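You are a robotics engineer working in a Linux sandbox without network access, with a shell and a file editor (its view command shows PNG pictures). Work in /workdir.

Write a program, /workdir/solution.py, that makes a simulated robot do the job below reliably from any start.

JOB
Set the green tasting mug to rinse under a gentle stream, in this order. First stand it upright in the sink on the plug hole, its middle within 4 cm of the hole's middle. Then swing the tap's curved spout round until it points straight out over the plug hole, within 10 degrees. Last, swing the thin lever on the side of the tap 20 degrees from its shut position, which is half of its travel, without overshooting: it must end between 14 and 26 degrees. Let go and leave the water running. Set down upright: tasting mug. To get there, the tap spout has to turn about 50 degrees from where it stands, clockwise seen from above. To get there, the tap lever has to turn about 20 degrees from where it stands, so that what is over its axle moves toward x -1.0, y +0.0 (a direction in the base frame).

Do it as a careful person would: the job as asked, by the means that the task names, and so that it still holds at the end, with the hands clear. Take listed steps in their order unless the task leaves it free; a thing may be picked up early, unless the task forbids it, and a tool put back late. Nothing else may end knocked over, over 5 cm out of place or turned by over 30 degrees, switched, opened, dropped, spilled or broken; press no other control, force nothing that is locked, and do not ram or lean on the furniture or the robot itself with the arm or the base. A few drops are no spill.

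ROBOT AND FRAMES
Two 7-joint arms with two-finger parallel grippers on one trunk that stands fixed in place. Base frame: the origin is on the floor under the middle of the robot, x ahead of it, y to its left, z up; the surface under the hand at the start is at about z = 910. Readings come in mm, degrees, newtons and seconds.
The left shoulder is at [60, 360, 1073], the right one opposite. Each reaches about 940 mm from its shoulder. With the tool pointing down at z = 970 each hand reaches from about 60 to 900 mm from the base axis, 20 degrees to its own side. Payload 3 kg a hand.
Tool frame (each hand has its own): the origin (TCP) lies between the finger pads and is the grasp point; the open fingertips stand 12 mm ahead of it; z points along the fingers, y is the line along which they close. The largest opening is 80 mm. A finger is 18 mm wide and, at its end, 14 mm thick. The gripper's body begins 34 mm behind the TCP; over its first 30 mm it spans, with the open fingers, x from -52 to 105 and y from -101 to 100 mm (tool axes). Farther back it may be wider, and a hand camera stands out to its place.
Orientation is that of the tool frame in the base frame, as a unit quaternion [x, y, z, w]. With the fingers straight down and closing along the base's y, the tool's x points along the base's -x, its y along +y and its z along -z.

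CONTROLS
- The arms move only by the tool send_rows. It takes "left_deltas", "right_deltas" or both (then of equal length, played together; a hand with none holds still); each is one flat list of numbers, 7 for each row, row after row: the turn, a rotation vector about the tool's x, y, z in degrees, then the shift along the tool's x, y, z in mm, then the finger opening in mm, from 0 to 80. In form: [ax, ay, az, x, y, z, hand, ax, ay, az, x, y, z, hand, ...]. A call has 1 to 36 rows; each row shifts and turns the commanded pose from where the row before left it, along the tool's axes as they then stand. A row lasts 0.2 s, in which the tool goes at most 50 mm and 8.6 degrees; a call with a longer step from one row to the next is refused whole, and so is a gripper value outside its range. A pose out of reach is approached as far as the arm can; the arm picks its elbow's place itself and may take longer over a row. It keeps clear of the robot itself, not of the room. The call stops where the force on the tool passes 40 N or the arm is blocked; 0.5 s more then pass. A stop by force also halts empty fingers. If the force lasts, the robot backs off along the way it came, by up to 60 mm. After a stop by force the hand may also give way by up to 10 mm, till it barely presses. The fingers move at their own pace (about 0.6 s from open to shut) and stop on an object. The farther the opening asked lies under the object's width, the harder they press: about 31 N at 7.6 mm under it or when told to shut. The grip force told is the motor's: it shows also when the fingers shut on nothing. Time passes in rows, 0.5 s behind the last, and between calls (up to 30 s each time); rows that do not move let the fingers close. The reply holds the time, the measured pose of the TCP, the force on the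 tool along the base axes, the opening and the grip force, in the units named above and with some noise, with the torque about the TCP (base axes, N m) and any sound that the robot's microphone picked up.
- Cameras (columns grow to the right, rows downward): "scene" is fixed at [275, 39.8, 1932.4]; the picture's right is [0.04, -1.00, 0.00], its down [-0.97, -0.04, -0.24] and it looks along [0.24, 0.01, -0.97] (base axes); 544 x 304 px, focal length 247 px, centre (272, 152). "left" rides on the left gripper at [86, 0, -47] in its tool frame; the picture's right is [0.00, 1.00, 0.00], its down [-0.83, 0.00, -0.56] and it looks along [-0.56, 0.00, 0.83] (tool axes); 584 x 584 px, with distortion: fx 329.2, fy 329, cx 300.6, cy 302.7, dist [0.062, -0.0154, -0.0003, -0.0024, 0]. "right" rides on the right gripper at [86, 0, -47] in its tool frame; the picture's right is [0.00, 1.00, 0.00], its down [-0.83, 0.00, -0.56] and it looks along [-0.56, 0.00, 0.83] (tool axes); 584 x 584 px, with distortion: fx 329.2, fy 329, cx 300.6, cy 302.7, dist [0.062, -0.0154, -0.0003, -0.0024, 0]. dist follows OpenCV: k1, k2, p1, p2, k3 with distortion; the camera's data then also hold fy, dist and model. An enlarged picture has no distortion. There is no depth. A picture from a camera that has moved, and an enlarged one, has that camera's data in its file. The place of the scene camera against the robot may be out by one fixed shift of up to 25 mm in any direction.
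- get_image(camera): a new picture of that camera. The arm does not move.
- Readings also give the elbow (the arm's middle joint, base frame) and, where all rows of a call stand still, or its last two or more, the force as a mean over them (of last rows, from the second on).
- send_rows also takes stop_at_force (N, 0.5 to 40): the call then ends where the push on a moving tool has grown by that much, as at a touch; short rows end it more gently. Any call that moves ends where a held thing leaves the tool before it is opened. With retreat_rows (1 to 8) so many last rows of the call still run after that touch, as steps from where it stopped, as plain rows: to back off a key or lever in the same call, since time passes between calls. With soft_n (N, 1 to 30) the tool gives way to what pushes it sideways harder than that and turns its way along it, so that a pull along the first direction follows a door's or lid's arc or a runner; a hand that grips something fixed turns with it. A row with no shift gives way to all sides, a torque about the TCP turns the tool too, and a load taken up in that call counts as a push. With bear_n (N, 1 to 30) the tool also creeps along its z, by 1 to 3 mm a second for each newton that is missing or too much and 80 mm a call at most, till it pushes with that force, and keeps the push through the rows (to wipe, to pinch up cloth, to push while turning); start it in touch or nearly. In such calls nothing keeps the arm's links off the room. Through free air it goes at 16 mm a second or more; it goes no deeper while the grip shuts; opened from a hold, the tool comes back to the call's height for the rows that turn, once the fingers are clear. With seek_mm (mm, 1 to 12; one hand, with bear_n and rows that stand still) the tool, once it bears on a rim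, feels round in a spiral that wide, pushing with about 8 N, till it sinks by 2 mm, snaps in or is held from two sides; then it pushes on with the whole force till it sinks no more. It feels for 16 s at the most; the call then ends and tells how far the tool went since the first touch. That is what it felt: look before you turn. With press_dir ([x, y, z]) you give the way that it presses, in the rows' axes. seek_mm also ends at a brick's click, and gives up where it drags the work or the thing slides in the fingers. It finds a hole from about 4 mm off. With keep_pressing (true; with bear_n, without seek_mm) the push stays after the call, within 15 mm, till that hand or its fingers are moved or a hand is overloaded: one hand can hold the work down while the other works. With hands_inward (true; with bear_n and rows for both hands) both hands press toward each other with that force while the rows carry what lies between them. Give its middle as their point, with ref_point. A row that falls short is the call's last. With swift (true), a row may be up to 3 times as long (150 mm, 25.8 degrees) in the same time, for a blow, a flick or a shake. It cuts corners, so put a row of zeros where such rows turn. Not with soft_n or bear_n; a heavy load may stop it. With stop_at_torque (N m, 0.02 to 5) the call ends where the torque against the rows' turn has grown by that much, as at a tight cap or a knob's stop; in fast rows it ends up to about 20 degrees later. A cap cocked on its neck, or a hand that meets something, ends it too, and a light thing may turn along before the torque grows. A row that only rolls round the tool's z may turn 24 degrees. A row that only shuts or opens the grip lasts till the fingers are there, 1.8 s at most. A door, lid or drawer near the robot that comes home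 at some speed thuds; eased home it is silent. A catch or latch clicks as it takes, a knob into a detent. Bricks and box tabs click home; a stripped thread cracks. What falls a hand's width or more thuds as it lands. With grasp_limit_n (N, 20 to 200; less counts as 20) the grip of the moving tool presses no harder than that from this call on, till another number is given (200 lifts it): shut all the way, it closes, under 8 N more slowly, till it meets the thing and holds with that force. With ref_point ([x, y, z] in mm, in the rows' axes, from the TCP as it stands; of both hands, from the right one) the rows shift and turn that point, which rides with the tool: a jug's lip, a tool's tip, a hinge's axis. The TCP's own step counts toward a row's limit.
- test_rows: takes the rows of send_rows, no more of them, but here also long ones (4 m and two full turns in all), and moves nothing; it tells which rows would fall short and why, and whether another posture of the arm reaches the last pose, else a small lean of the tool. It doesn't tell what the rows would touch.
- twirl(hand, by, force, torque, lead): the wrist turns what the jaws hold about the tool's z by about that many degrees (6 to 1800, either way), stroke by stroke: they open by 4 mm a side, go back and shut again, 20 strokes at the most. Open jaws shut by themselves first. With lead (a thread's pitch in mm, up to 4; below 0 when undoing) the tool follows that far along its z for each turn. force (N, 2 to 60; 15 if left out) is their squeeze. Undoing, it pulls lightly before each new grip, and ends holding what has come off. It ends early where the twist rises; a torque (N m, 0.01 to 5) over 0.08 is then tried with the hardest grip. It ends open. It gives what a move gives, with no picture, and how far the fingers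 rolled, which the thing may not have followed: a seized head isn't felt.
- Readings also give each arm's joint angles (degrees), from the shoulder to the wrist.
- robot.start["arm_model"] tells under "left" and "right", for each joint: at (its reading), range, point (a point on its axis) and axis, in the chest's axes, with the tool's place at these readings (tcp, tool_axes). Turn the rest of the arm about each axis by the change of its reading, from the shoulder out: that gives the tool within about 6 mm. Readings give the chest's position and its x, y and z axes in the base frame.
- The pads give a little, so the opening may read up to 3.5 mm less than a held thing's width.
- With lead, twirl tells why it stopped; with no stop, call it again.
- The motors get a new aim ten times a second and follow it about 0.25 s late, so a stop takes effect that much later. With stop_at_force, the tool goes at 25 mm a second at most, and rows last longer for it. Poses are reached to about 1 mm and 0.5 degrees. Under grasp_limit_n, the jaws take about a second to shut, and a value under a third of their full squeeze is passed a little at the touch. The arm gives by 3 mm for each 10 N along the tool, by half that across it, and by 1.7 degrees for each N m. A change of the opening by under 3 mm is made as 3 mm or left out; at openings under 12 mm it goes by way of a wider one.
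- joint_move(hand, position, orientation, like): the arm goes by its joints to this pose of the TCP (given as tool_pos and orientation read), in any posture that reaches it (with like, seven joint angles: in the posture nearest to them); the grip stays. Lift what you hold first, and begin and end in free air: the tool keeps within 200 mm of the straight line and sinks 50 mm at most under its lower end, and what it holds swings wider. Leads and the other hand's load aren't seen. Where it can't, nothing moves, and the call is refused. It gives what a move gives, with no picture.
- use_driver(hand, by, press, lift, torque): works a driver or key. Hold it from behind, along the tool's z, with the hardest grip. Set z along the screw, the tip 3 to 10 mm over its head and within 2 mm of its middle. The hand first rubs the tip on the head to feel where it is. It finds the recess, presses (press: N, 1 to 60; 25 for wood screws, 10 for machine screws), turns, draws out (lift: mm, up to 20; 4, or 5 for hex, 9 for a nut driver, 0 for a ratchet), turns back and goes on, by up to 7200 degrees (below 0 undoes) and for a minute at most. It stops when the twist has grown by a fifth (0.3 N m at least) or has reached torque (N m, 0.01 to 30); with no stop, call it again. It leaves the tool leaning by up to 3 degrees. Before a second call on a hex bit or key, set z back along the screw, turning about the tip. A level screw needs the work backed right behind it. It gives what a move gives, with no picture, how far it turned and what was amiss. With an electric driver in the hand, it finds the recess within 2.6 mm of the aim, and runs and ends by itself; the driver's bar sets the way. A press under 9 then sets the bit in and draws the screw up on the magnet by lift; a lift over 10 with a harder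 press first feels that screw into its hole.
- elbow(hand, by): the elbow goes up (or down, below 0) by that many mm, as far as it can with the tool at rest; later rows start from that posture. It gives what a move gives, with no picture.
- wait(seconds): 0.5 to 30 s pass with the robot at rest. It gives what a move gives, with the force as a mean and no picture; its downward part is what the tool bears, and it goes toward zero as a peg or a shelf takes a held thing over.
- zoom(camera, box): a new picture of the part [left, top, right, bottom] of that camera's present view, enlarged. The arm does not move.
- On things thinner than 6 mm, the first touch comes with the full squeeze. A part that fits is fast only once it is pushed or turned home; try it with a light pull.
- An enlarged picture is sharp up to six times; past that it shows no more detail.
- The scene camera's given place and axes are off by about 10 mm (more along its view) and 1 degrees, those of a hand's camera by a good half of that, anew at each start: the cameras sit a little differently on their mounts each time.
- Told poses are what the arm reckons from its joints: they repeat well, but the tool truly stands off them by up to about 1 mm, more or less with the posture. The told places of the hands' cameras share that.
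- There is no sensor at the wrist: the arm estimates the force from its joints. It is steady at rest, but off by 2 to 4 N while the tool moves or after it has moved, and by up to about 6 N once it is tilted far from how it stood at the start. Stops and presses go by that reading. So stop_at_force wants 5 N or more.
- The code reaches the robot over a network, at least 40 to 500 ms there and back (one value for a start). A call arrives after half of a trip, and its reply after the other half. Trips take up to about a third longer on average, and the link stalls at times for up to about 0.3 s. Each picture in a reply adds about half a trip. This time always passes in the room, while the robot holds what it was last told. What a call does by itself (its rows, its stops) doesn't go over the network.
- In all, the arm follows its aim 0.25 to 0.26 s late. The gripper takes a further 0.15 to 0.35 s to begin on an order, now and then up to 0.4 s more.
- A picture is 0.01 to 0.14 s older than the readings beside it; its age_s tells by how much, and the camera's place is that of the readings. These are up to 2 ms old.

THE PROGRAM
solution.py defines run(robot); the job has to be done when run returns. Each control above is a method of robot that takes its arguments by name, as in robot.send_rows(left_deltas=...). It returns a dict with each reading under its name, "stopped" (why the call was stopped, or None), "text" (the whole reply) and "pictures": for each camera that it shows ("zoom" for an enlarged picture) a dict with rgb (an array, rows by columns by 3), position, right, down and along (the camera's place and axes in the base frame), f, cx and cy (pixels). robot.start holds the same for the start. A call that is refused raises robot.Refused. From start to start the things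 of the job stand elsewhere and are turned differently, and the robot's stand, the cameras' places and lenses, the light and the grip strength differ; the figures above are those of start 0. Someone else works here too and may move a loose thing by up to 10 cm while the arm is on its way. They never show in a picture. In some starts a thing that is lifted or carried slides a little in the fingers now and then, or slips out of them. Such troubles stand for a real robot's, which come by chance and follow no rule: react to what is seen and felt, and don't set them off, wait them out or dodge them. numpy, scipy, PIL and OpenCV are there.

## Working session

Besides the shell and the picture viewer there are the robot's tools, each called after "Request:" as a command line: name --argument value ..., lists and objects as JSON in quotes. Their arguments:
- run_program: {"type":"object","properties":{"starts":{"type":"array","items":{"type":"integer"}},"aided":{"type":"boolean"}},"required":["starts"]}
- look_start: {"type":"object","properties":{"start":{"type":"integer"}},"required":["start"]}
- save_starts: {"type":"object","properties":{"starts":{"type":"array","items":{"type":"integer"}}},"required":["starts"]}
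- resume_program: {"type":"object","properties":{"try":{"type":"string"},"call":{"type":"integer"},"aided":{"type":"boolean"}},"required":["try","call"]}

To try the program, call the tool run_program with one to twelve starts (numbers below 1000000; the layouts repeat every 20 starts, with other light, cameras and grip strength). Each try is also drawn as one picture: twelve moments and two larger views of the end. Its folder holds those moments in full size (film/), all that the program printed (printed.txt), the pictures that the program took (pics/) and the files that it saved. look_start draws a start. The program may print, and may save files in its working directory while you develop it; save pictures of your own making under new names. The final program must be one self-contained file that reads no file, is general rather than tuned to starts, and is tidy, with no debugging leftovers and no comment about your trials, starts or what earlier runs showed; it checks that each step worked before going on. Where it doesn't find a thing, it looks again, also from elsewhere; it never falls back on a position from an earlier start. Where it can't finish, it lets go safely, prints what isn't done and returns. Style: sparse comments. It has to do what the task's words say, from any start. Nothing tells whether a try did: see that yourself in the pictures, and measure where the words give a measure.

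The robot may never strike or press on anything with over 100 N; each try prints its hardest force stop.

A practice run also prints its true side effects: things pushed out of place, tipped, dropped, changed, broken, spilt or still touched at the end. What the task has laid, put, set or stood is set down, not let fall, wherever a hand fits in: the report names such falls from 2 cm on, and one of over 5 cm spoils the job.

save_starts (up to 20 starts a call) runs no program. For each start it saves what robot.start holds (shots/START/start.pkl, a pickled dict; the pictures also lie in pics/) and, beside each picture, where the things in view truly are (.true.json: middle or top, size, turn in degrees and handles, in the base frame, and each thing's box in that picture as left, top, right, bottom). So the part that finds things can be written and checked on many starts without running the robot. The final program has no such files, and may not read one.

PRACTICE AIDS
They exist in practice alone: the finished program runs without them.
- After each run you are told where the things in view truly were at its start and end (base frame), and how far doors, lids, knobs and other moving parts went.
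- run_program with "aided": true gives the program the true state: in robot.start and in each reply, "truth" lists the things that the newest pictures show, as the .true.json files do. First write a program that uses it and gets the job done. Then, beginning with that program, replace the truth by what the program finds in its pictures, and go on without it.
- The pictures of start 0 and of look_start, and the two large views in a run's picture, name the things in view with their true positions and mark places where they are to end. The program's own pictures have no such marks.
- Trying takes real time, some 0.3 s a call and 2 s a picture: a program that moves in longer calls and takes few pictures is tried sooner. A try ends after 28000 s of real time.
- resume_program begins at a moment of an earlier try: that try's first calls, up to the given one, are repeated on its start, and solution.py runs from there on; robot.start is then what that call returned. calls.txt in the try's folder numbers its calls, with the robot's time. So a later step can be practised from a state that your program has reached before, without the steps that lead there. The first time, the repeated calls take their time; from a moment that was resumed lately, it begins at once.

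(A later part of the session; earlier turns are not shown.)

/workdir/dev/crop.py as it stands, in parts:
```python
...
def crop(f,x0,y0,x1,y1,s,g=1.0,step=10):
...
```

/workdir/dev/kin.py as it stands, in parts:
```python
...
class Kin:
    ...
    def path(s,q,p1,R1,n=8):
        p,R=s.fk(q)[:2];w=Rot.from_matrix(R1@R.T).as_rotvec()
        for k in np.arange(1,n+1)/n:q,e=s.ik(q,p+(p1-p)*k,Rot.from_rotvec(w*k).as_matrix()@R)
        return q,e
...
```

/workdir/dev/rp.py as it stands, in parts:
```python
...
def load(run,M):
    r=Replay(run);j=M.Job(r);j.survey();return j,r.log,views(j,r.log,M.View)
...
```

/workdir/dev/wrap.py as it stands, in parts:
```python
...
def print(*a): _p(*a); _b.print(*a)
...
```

```bash
cd /workdir; cmp solution.py runs/010_start2278/solution.py && echo "solution.py is the tested one"; cat runs/010_start2278/printed.txt; python3 - <<'E'
import json,glob,os
from PIL import Image,ImageDraw
rows=[]
for r in ['009_start1068','010_start1552','010_start2278','010_start52341']:
    fs=[]
    for f in sorted(glob.glob(f'runs/{r}/pics/*_right.json')):
        d=json.load(open(f))
        z=d['position'][2]
        if 1000<z<1085: fs.append((f[:-5]+'.png',z))
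    print(r,[(os.path.basename(f),round(z)) for f,z in fs]); rows.append((r,fs))
W=230
im=Image.new('RGB',(W*6,W*4))
for j,(r,fs) in enumerate(rows):
    for i,(f,z) in enumerate(fs[:6]):
        t=Image.open(f).convert('RGB').crop((200,130,584,514)).resize((W,W)); ImageDraw.Draw(t).text((3,3),f'{r[9:]} {os.path.basename(f)[:3]} z{z:.0f}',fill=(255,255,0)); im.paste(t,(i*W,j*W))
im.save('dev/slides.png')
E
```

```text
solution.py is the tested one
Trouble: the mug has slid in the fingers
Trouble: the mug has slid in the fingers
Done: the mug stands on the plug hole under the running tap.
009_start1068 [('026_right.png', 1024), ('028_right.png', 1066), ('059_right.png', 1025), ('061_right.png', 1065)]
010_start1552 [('025_right.png', 1025), ('027_right.png', 1067), ('057_right.png', 1027), ('059_right.png', 1067)]
010_start2278 [('026_right.png', 1024), ('029_right.png', 1065), ('059_right.png', 1025), ('061_right.png', 1066), ('091_right.png', 1025), ('093_right.png', 1065)]
010_start52341 [('029_right.png', 1025), ('032_right.png', 1065), ('061_right.png', 1024), ('063_right.png', 1065)]
```

View /workdir/runs/010_start2278/film.png

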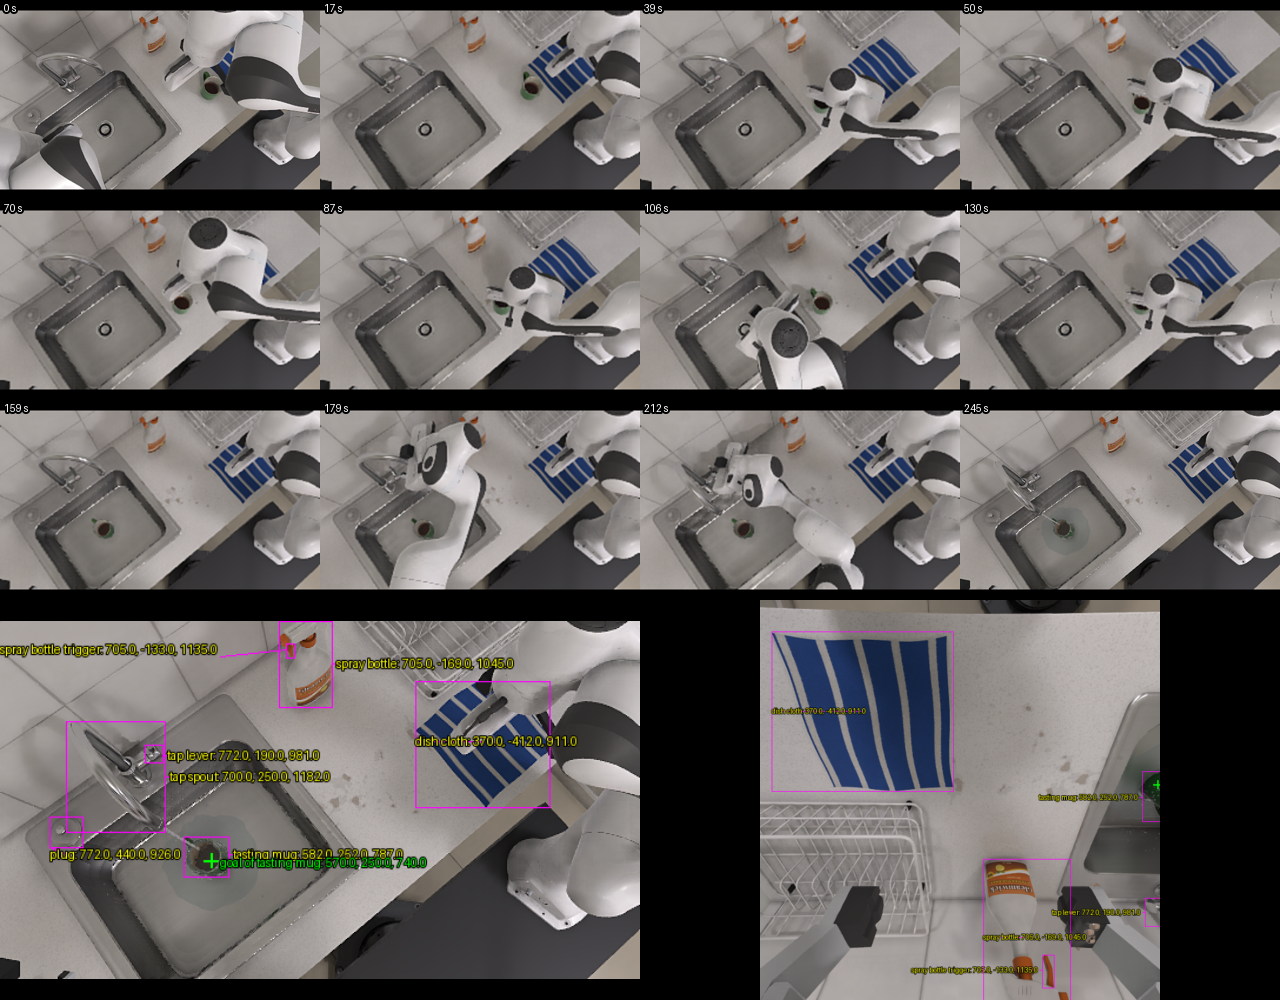

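View /workdir/dev/slides.png

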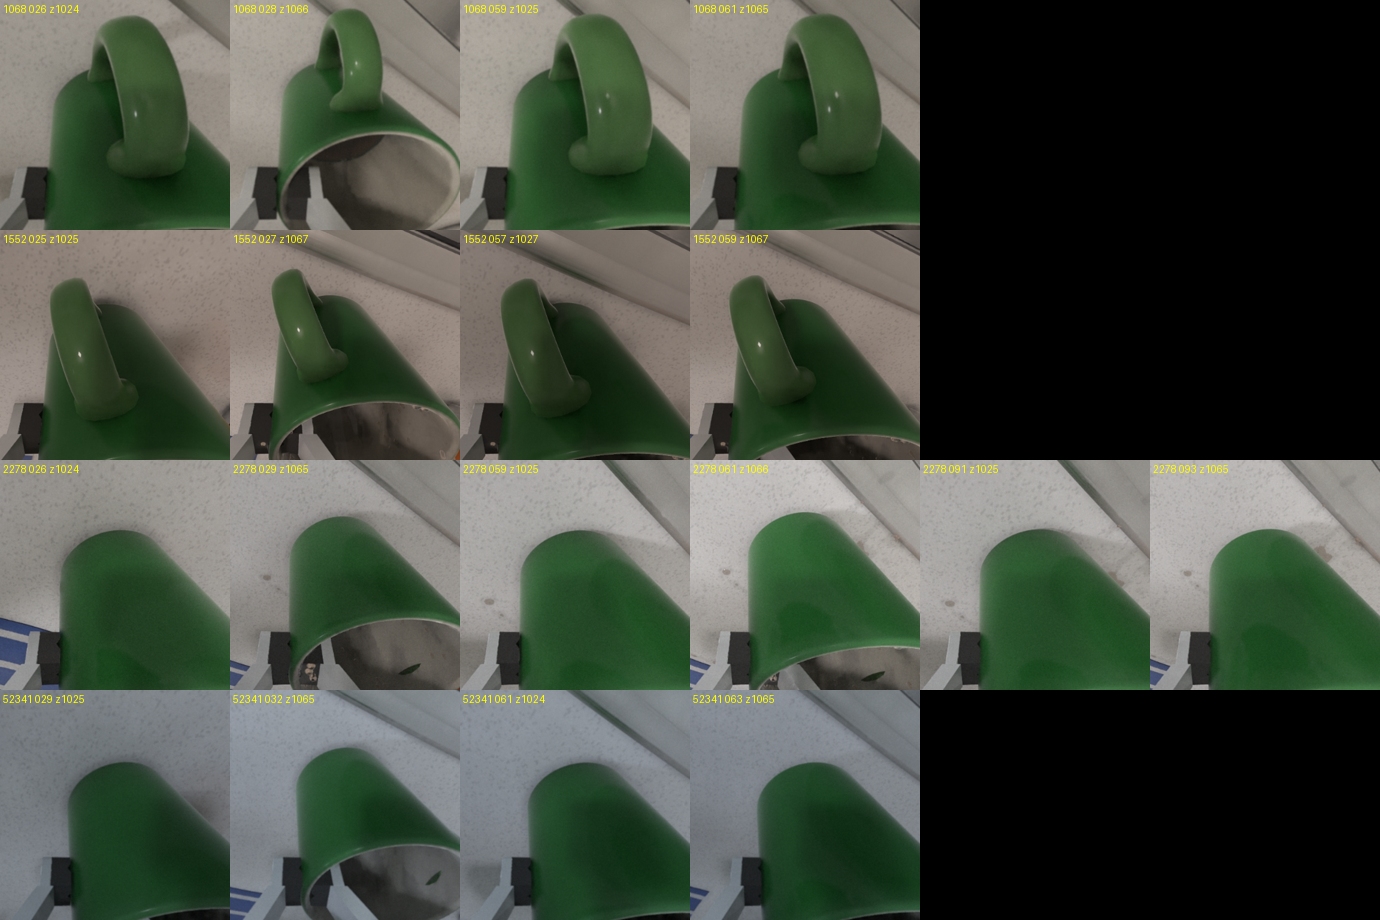

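```bash
cd /workdir; sed -n 16,85p runs/010_start2278/calls.txt | tr '\n' ';'; ls runs/010_start2278/pics | grep png | tr '\n' ' '; python3 - <<'E'
from PIL import Image,ImageDraw
r='runs/010_start2278/pics/'
fs=['029','054','059','061','086','093']
import glob
im=Image.new('RGB',(500*3,500*2))
for i,f in enumerate(fs):
    g=glob.glob(r+f+'_*.png')
    if not g: continue
    t=Image.open(g[0]).convert('RGB').resize((500,500)); ImageDraw.Draw(t).text((3,3),g[0][-14:],fill=(255,255,0)); im.paste(t,(i%3*500,i//3*500))
im.save('dev/s2278.png')
E
```

```text
16 25.9 s send_rows;17 26.3 s get_image;18 28.7 s send_rows;19 33.1 s send_rows;20 35.0 s send_rows;21 35.3 s get_image;22 38.7 s send_rows;23 39.0 s get_image;24 41.6 s send_rows;25 43.2 s send_rows;26 45.0 s send_rows;27 47.6 s send_rows;28 50.0 s send_rows;29 54.3 s send_rows;30 57.9 s send_rows;31 58.3 s get_image;32 61.3 s send_rows;33 61.7 s get_image;34 64.7 s send_rows;35 65.0 s get_image;36 65.9 s get_image;37 66.5 s zoom;38 69.5 s send_rows;39 69.8 s get_image;40 70.3 s zoom;41 74.8 s send_rows;42 75.2 s get_image;43 77.6 s send_rows;44 82.0 s send_rows;45 84.0 s send_rows;46 84.3 s get_image;47 86.7 s send_rows;48 87.0 s get_image;49 90.0 s send_rows;50 91.6 s send_rows;51 93.4 s send_rows;52 96.1 s send_rows;53 98.5 s send_rows;54 102.5 s send_rows;55 106.1 s send_rows;56 106.5 s get_image;57 109.4 s send_rows;58 109.8 s get_image;59 112.8 s send_rows;60 113.1 s get_image;61 114.0 s get_image;62 114.5 s zoom;63 117.5 s send_rows;64 117.9 s get_image;65 118.4 s zoom;66 122.9 s send_rows;67 123.2 s get_image;68 125.7 s send_rows;69 130.1 s send_rows;70 131.9 s send_rows;71 132.2 s get_image;72 134.6 s send_rows;73 134.9 s get_image;74 139.8 s send_rows;75 143.6 s send_rows;76 145.3 s send_rows;77 147.2 s send_rows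;78 149.8 s send_rows;79 152.2 s send_rows;80 152.6 s get_image;81 158.8 s send_rows;82 162.4 s send_rows;83 162.7 s get_image;84 165.7 s send_rows;85 166.0 s get_image;000_left.png 000_right.png 000_scene.png 001_left.png 002_right.png 003_left.png 007_left.png 010_left.png 012_left.png 013_right.png 015_zoom.png 017_right.png 018_zoom.png 021_right.png 026_right.png 029_right.png 040_left.png 042_left.png 045_left.png 046_right.png 047_zoom.png 049_right.png 051_zoom.png 054_right.png 059_right.png 061_right.png 073_left.png 075_left.png 078_left.png 079_right.png 080_zoom.png 082_right.png 083_zoom.png 086_right.png 091_right.png 093_right.png 102_right.png 106_left.png 108_left.png 111_left.png 122_left.png 125_left.png 127_left.png 129_left.png 140_left.png 143_left.png 145_left.png 147_left.png 
```

View /workdir/dev/s2278.png

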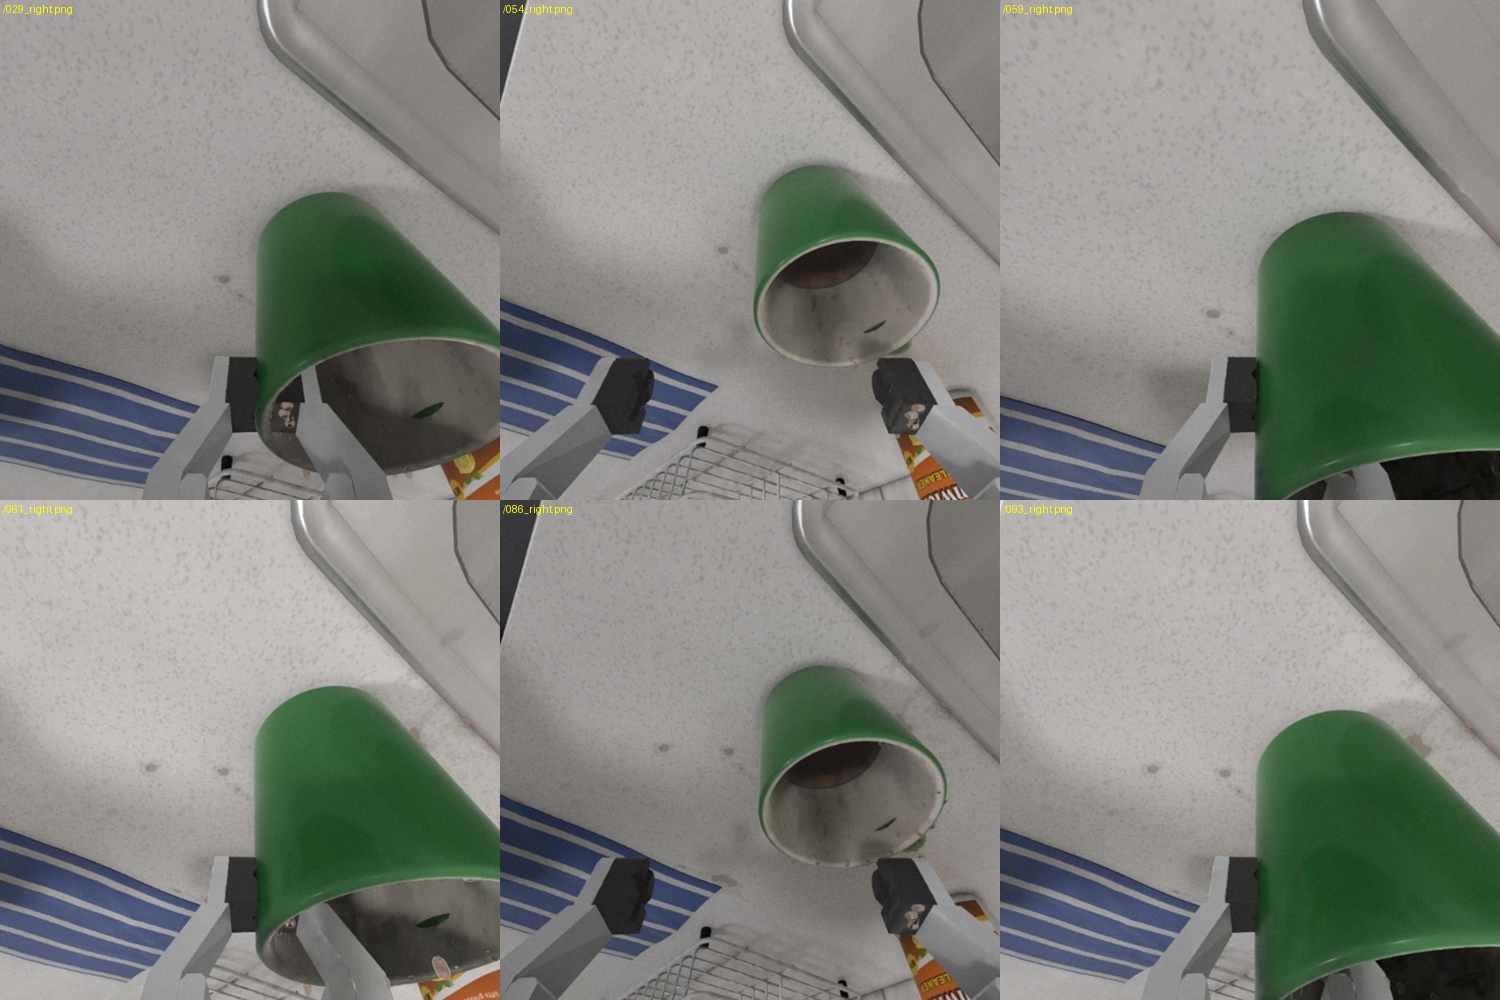

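```bash
cd /workdir; cmp solution.py runs/010_start2278/solution.py && echo "solution.py is the tested one"; python3 - <<'E'
import glob
from PIL import Image,ImageDraw
rs=sorted(glob.glob('runs/009_*')+glob.glob('runs/010_*'),key=lambda r:int(r.split('start')[1]))
W,H=440,246
im=Image.new('RGB',(W*4,H*6))
for i,r in enumerate(rs):
    t=Image.open(sorted(glob.glob(r+'/film/*.png'))[-1]).convert('RGB').resize((W,H),Image.LANCZOS)
    ImageDraw.Draw(t).text((3,H-14),r.split('start')[1],fill=(255,255,0)); im.paste(t,(i%4*W,i//4*H))
im.save('dev/ends.png'); print(len(rs))
E
```

```text
solution.py is the tested one
24
```

View /workdir/dev/ends.png

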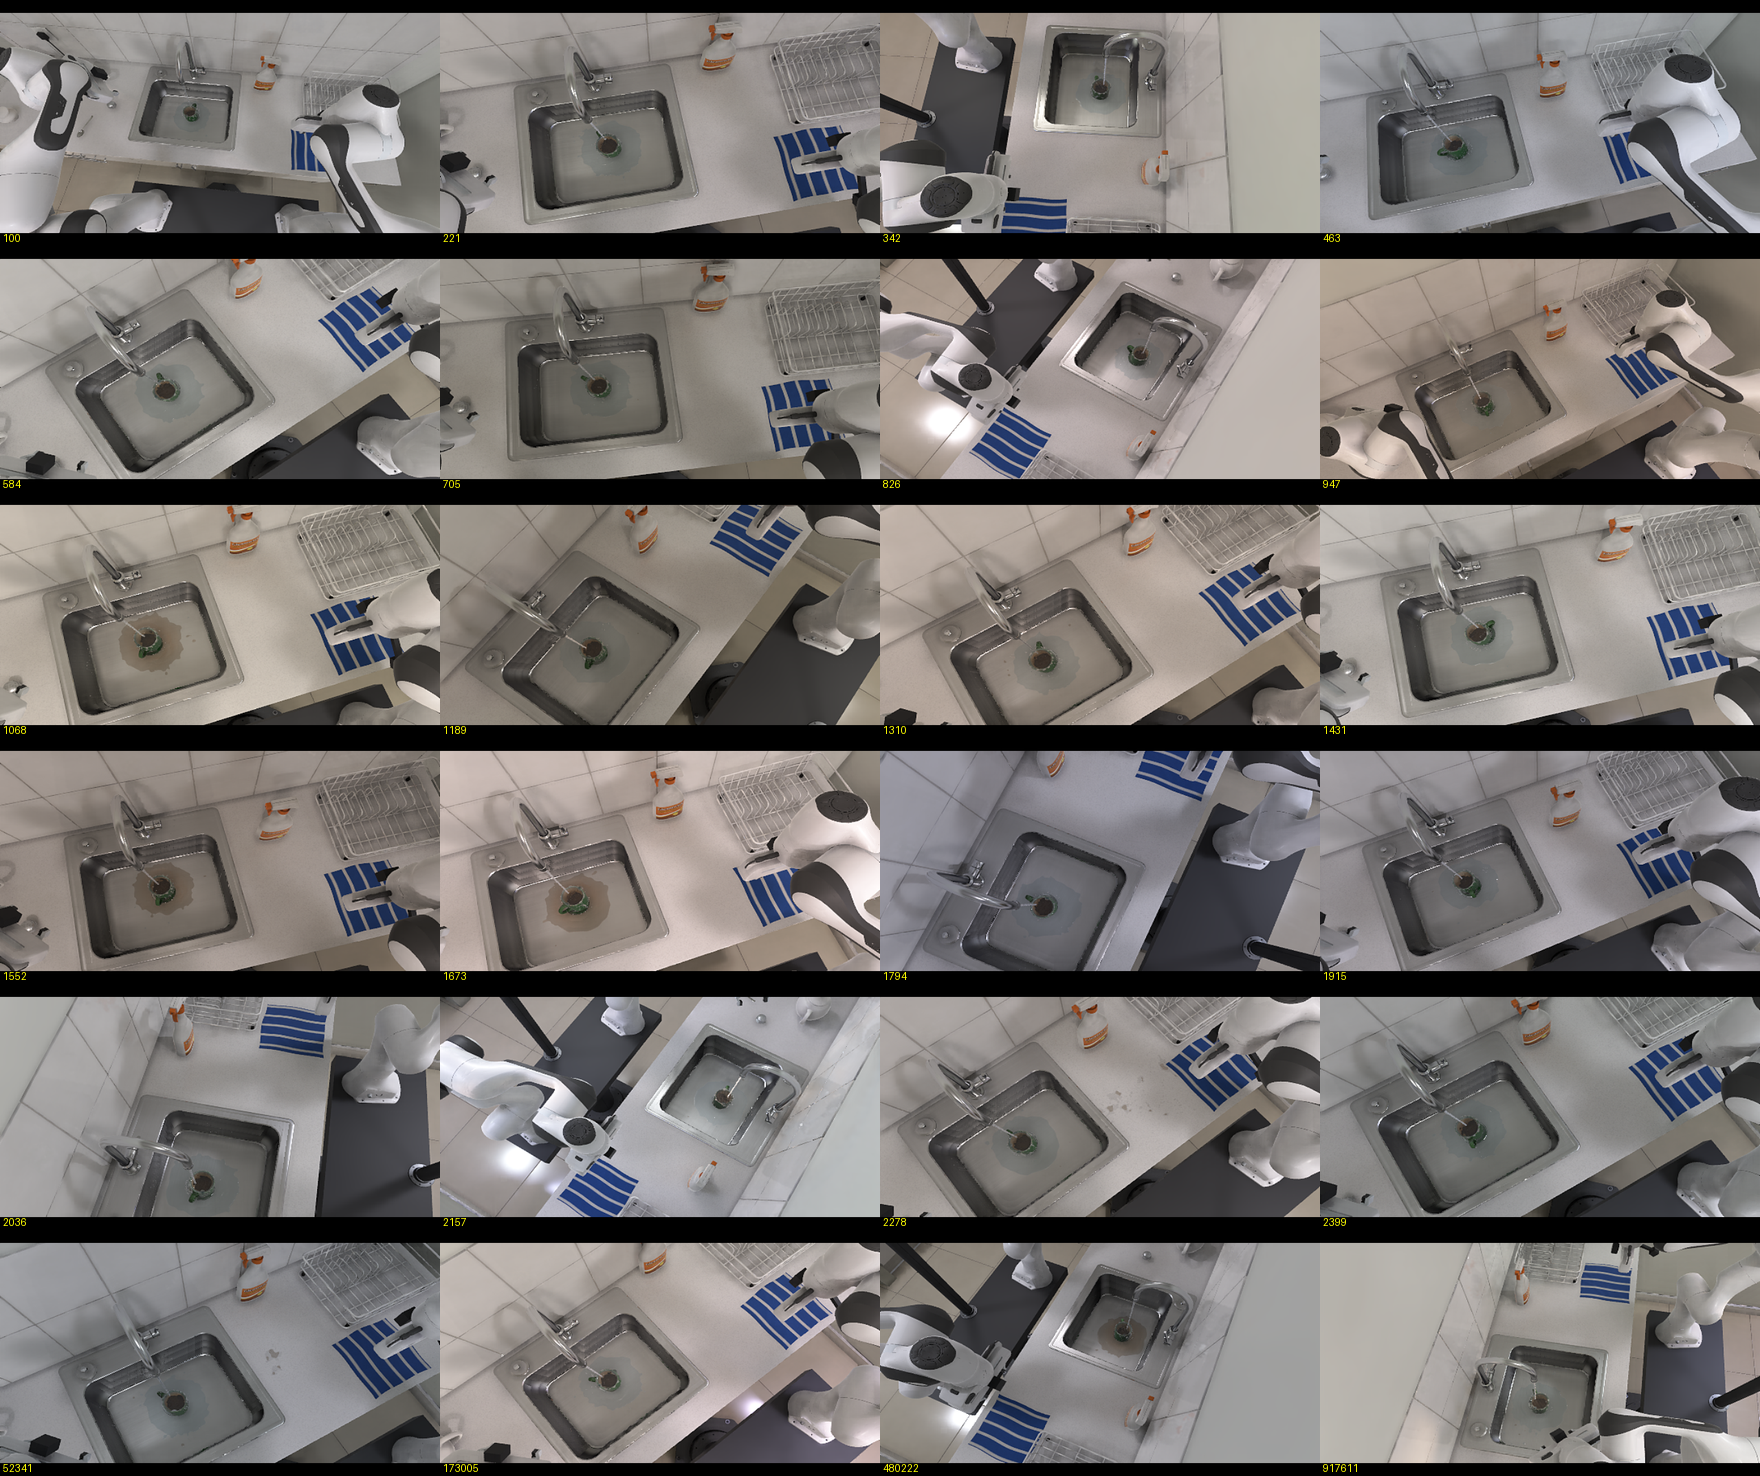

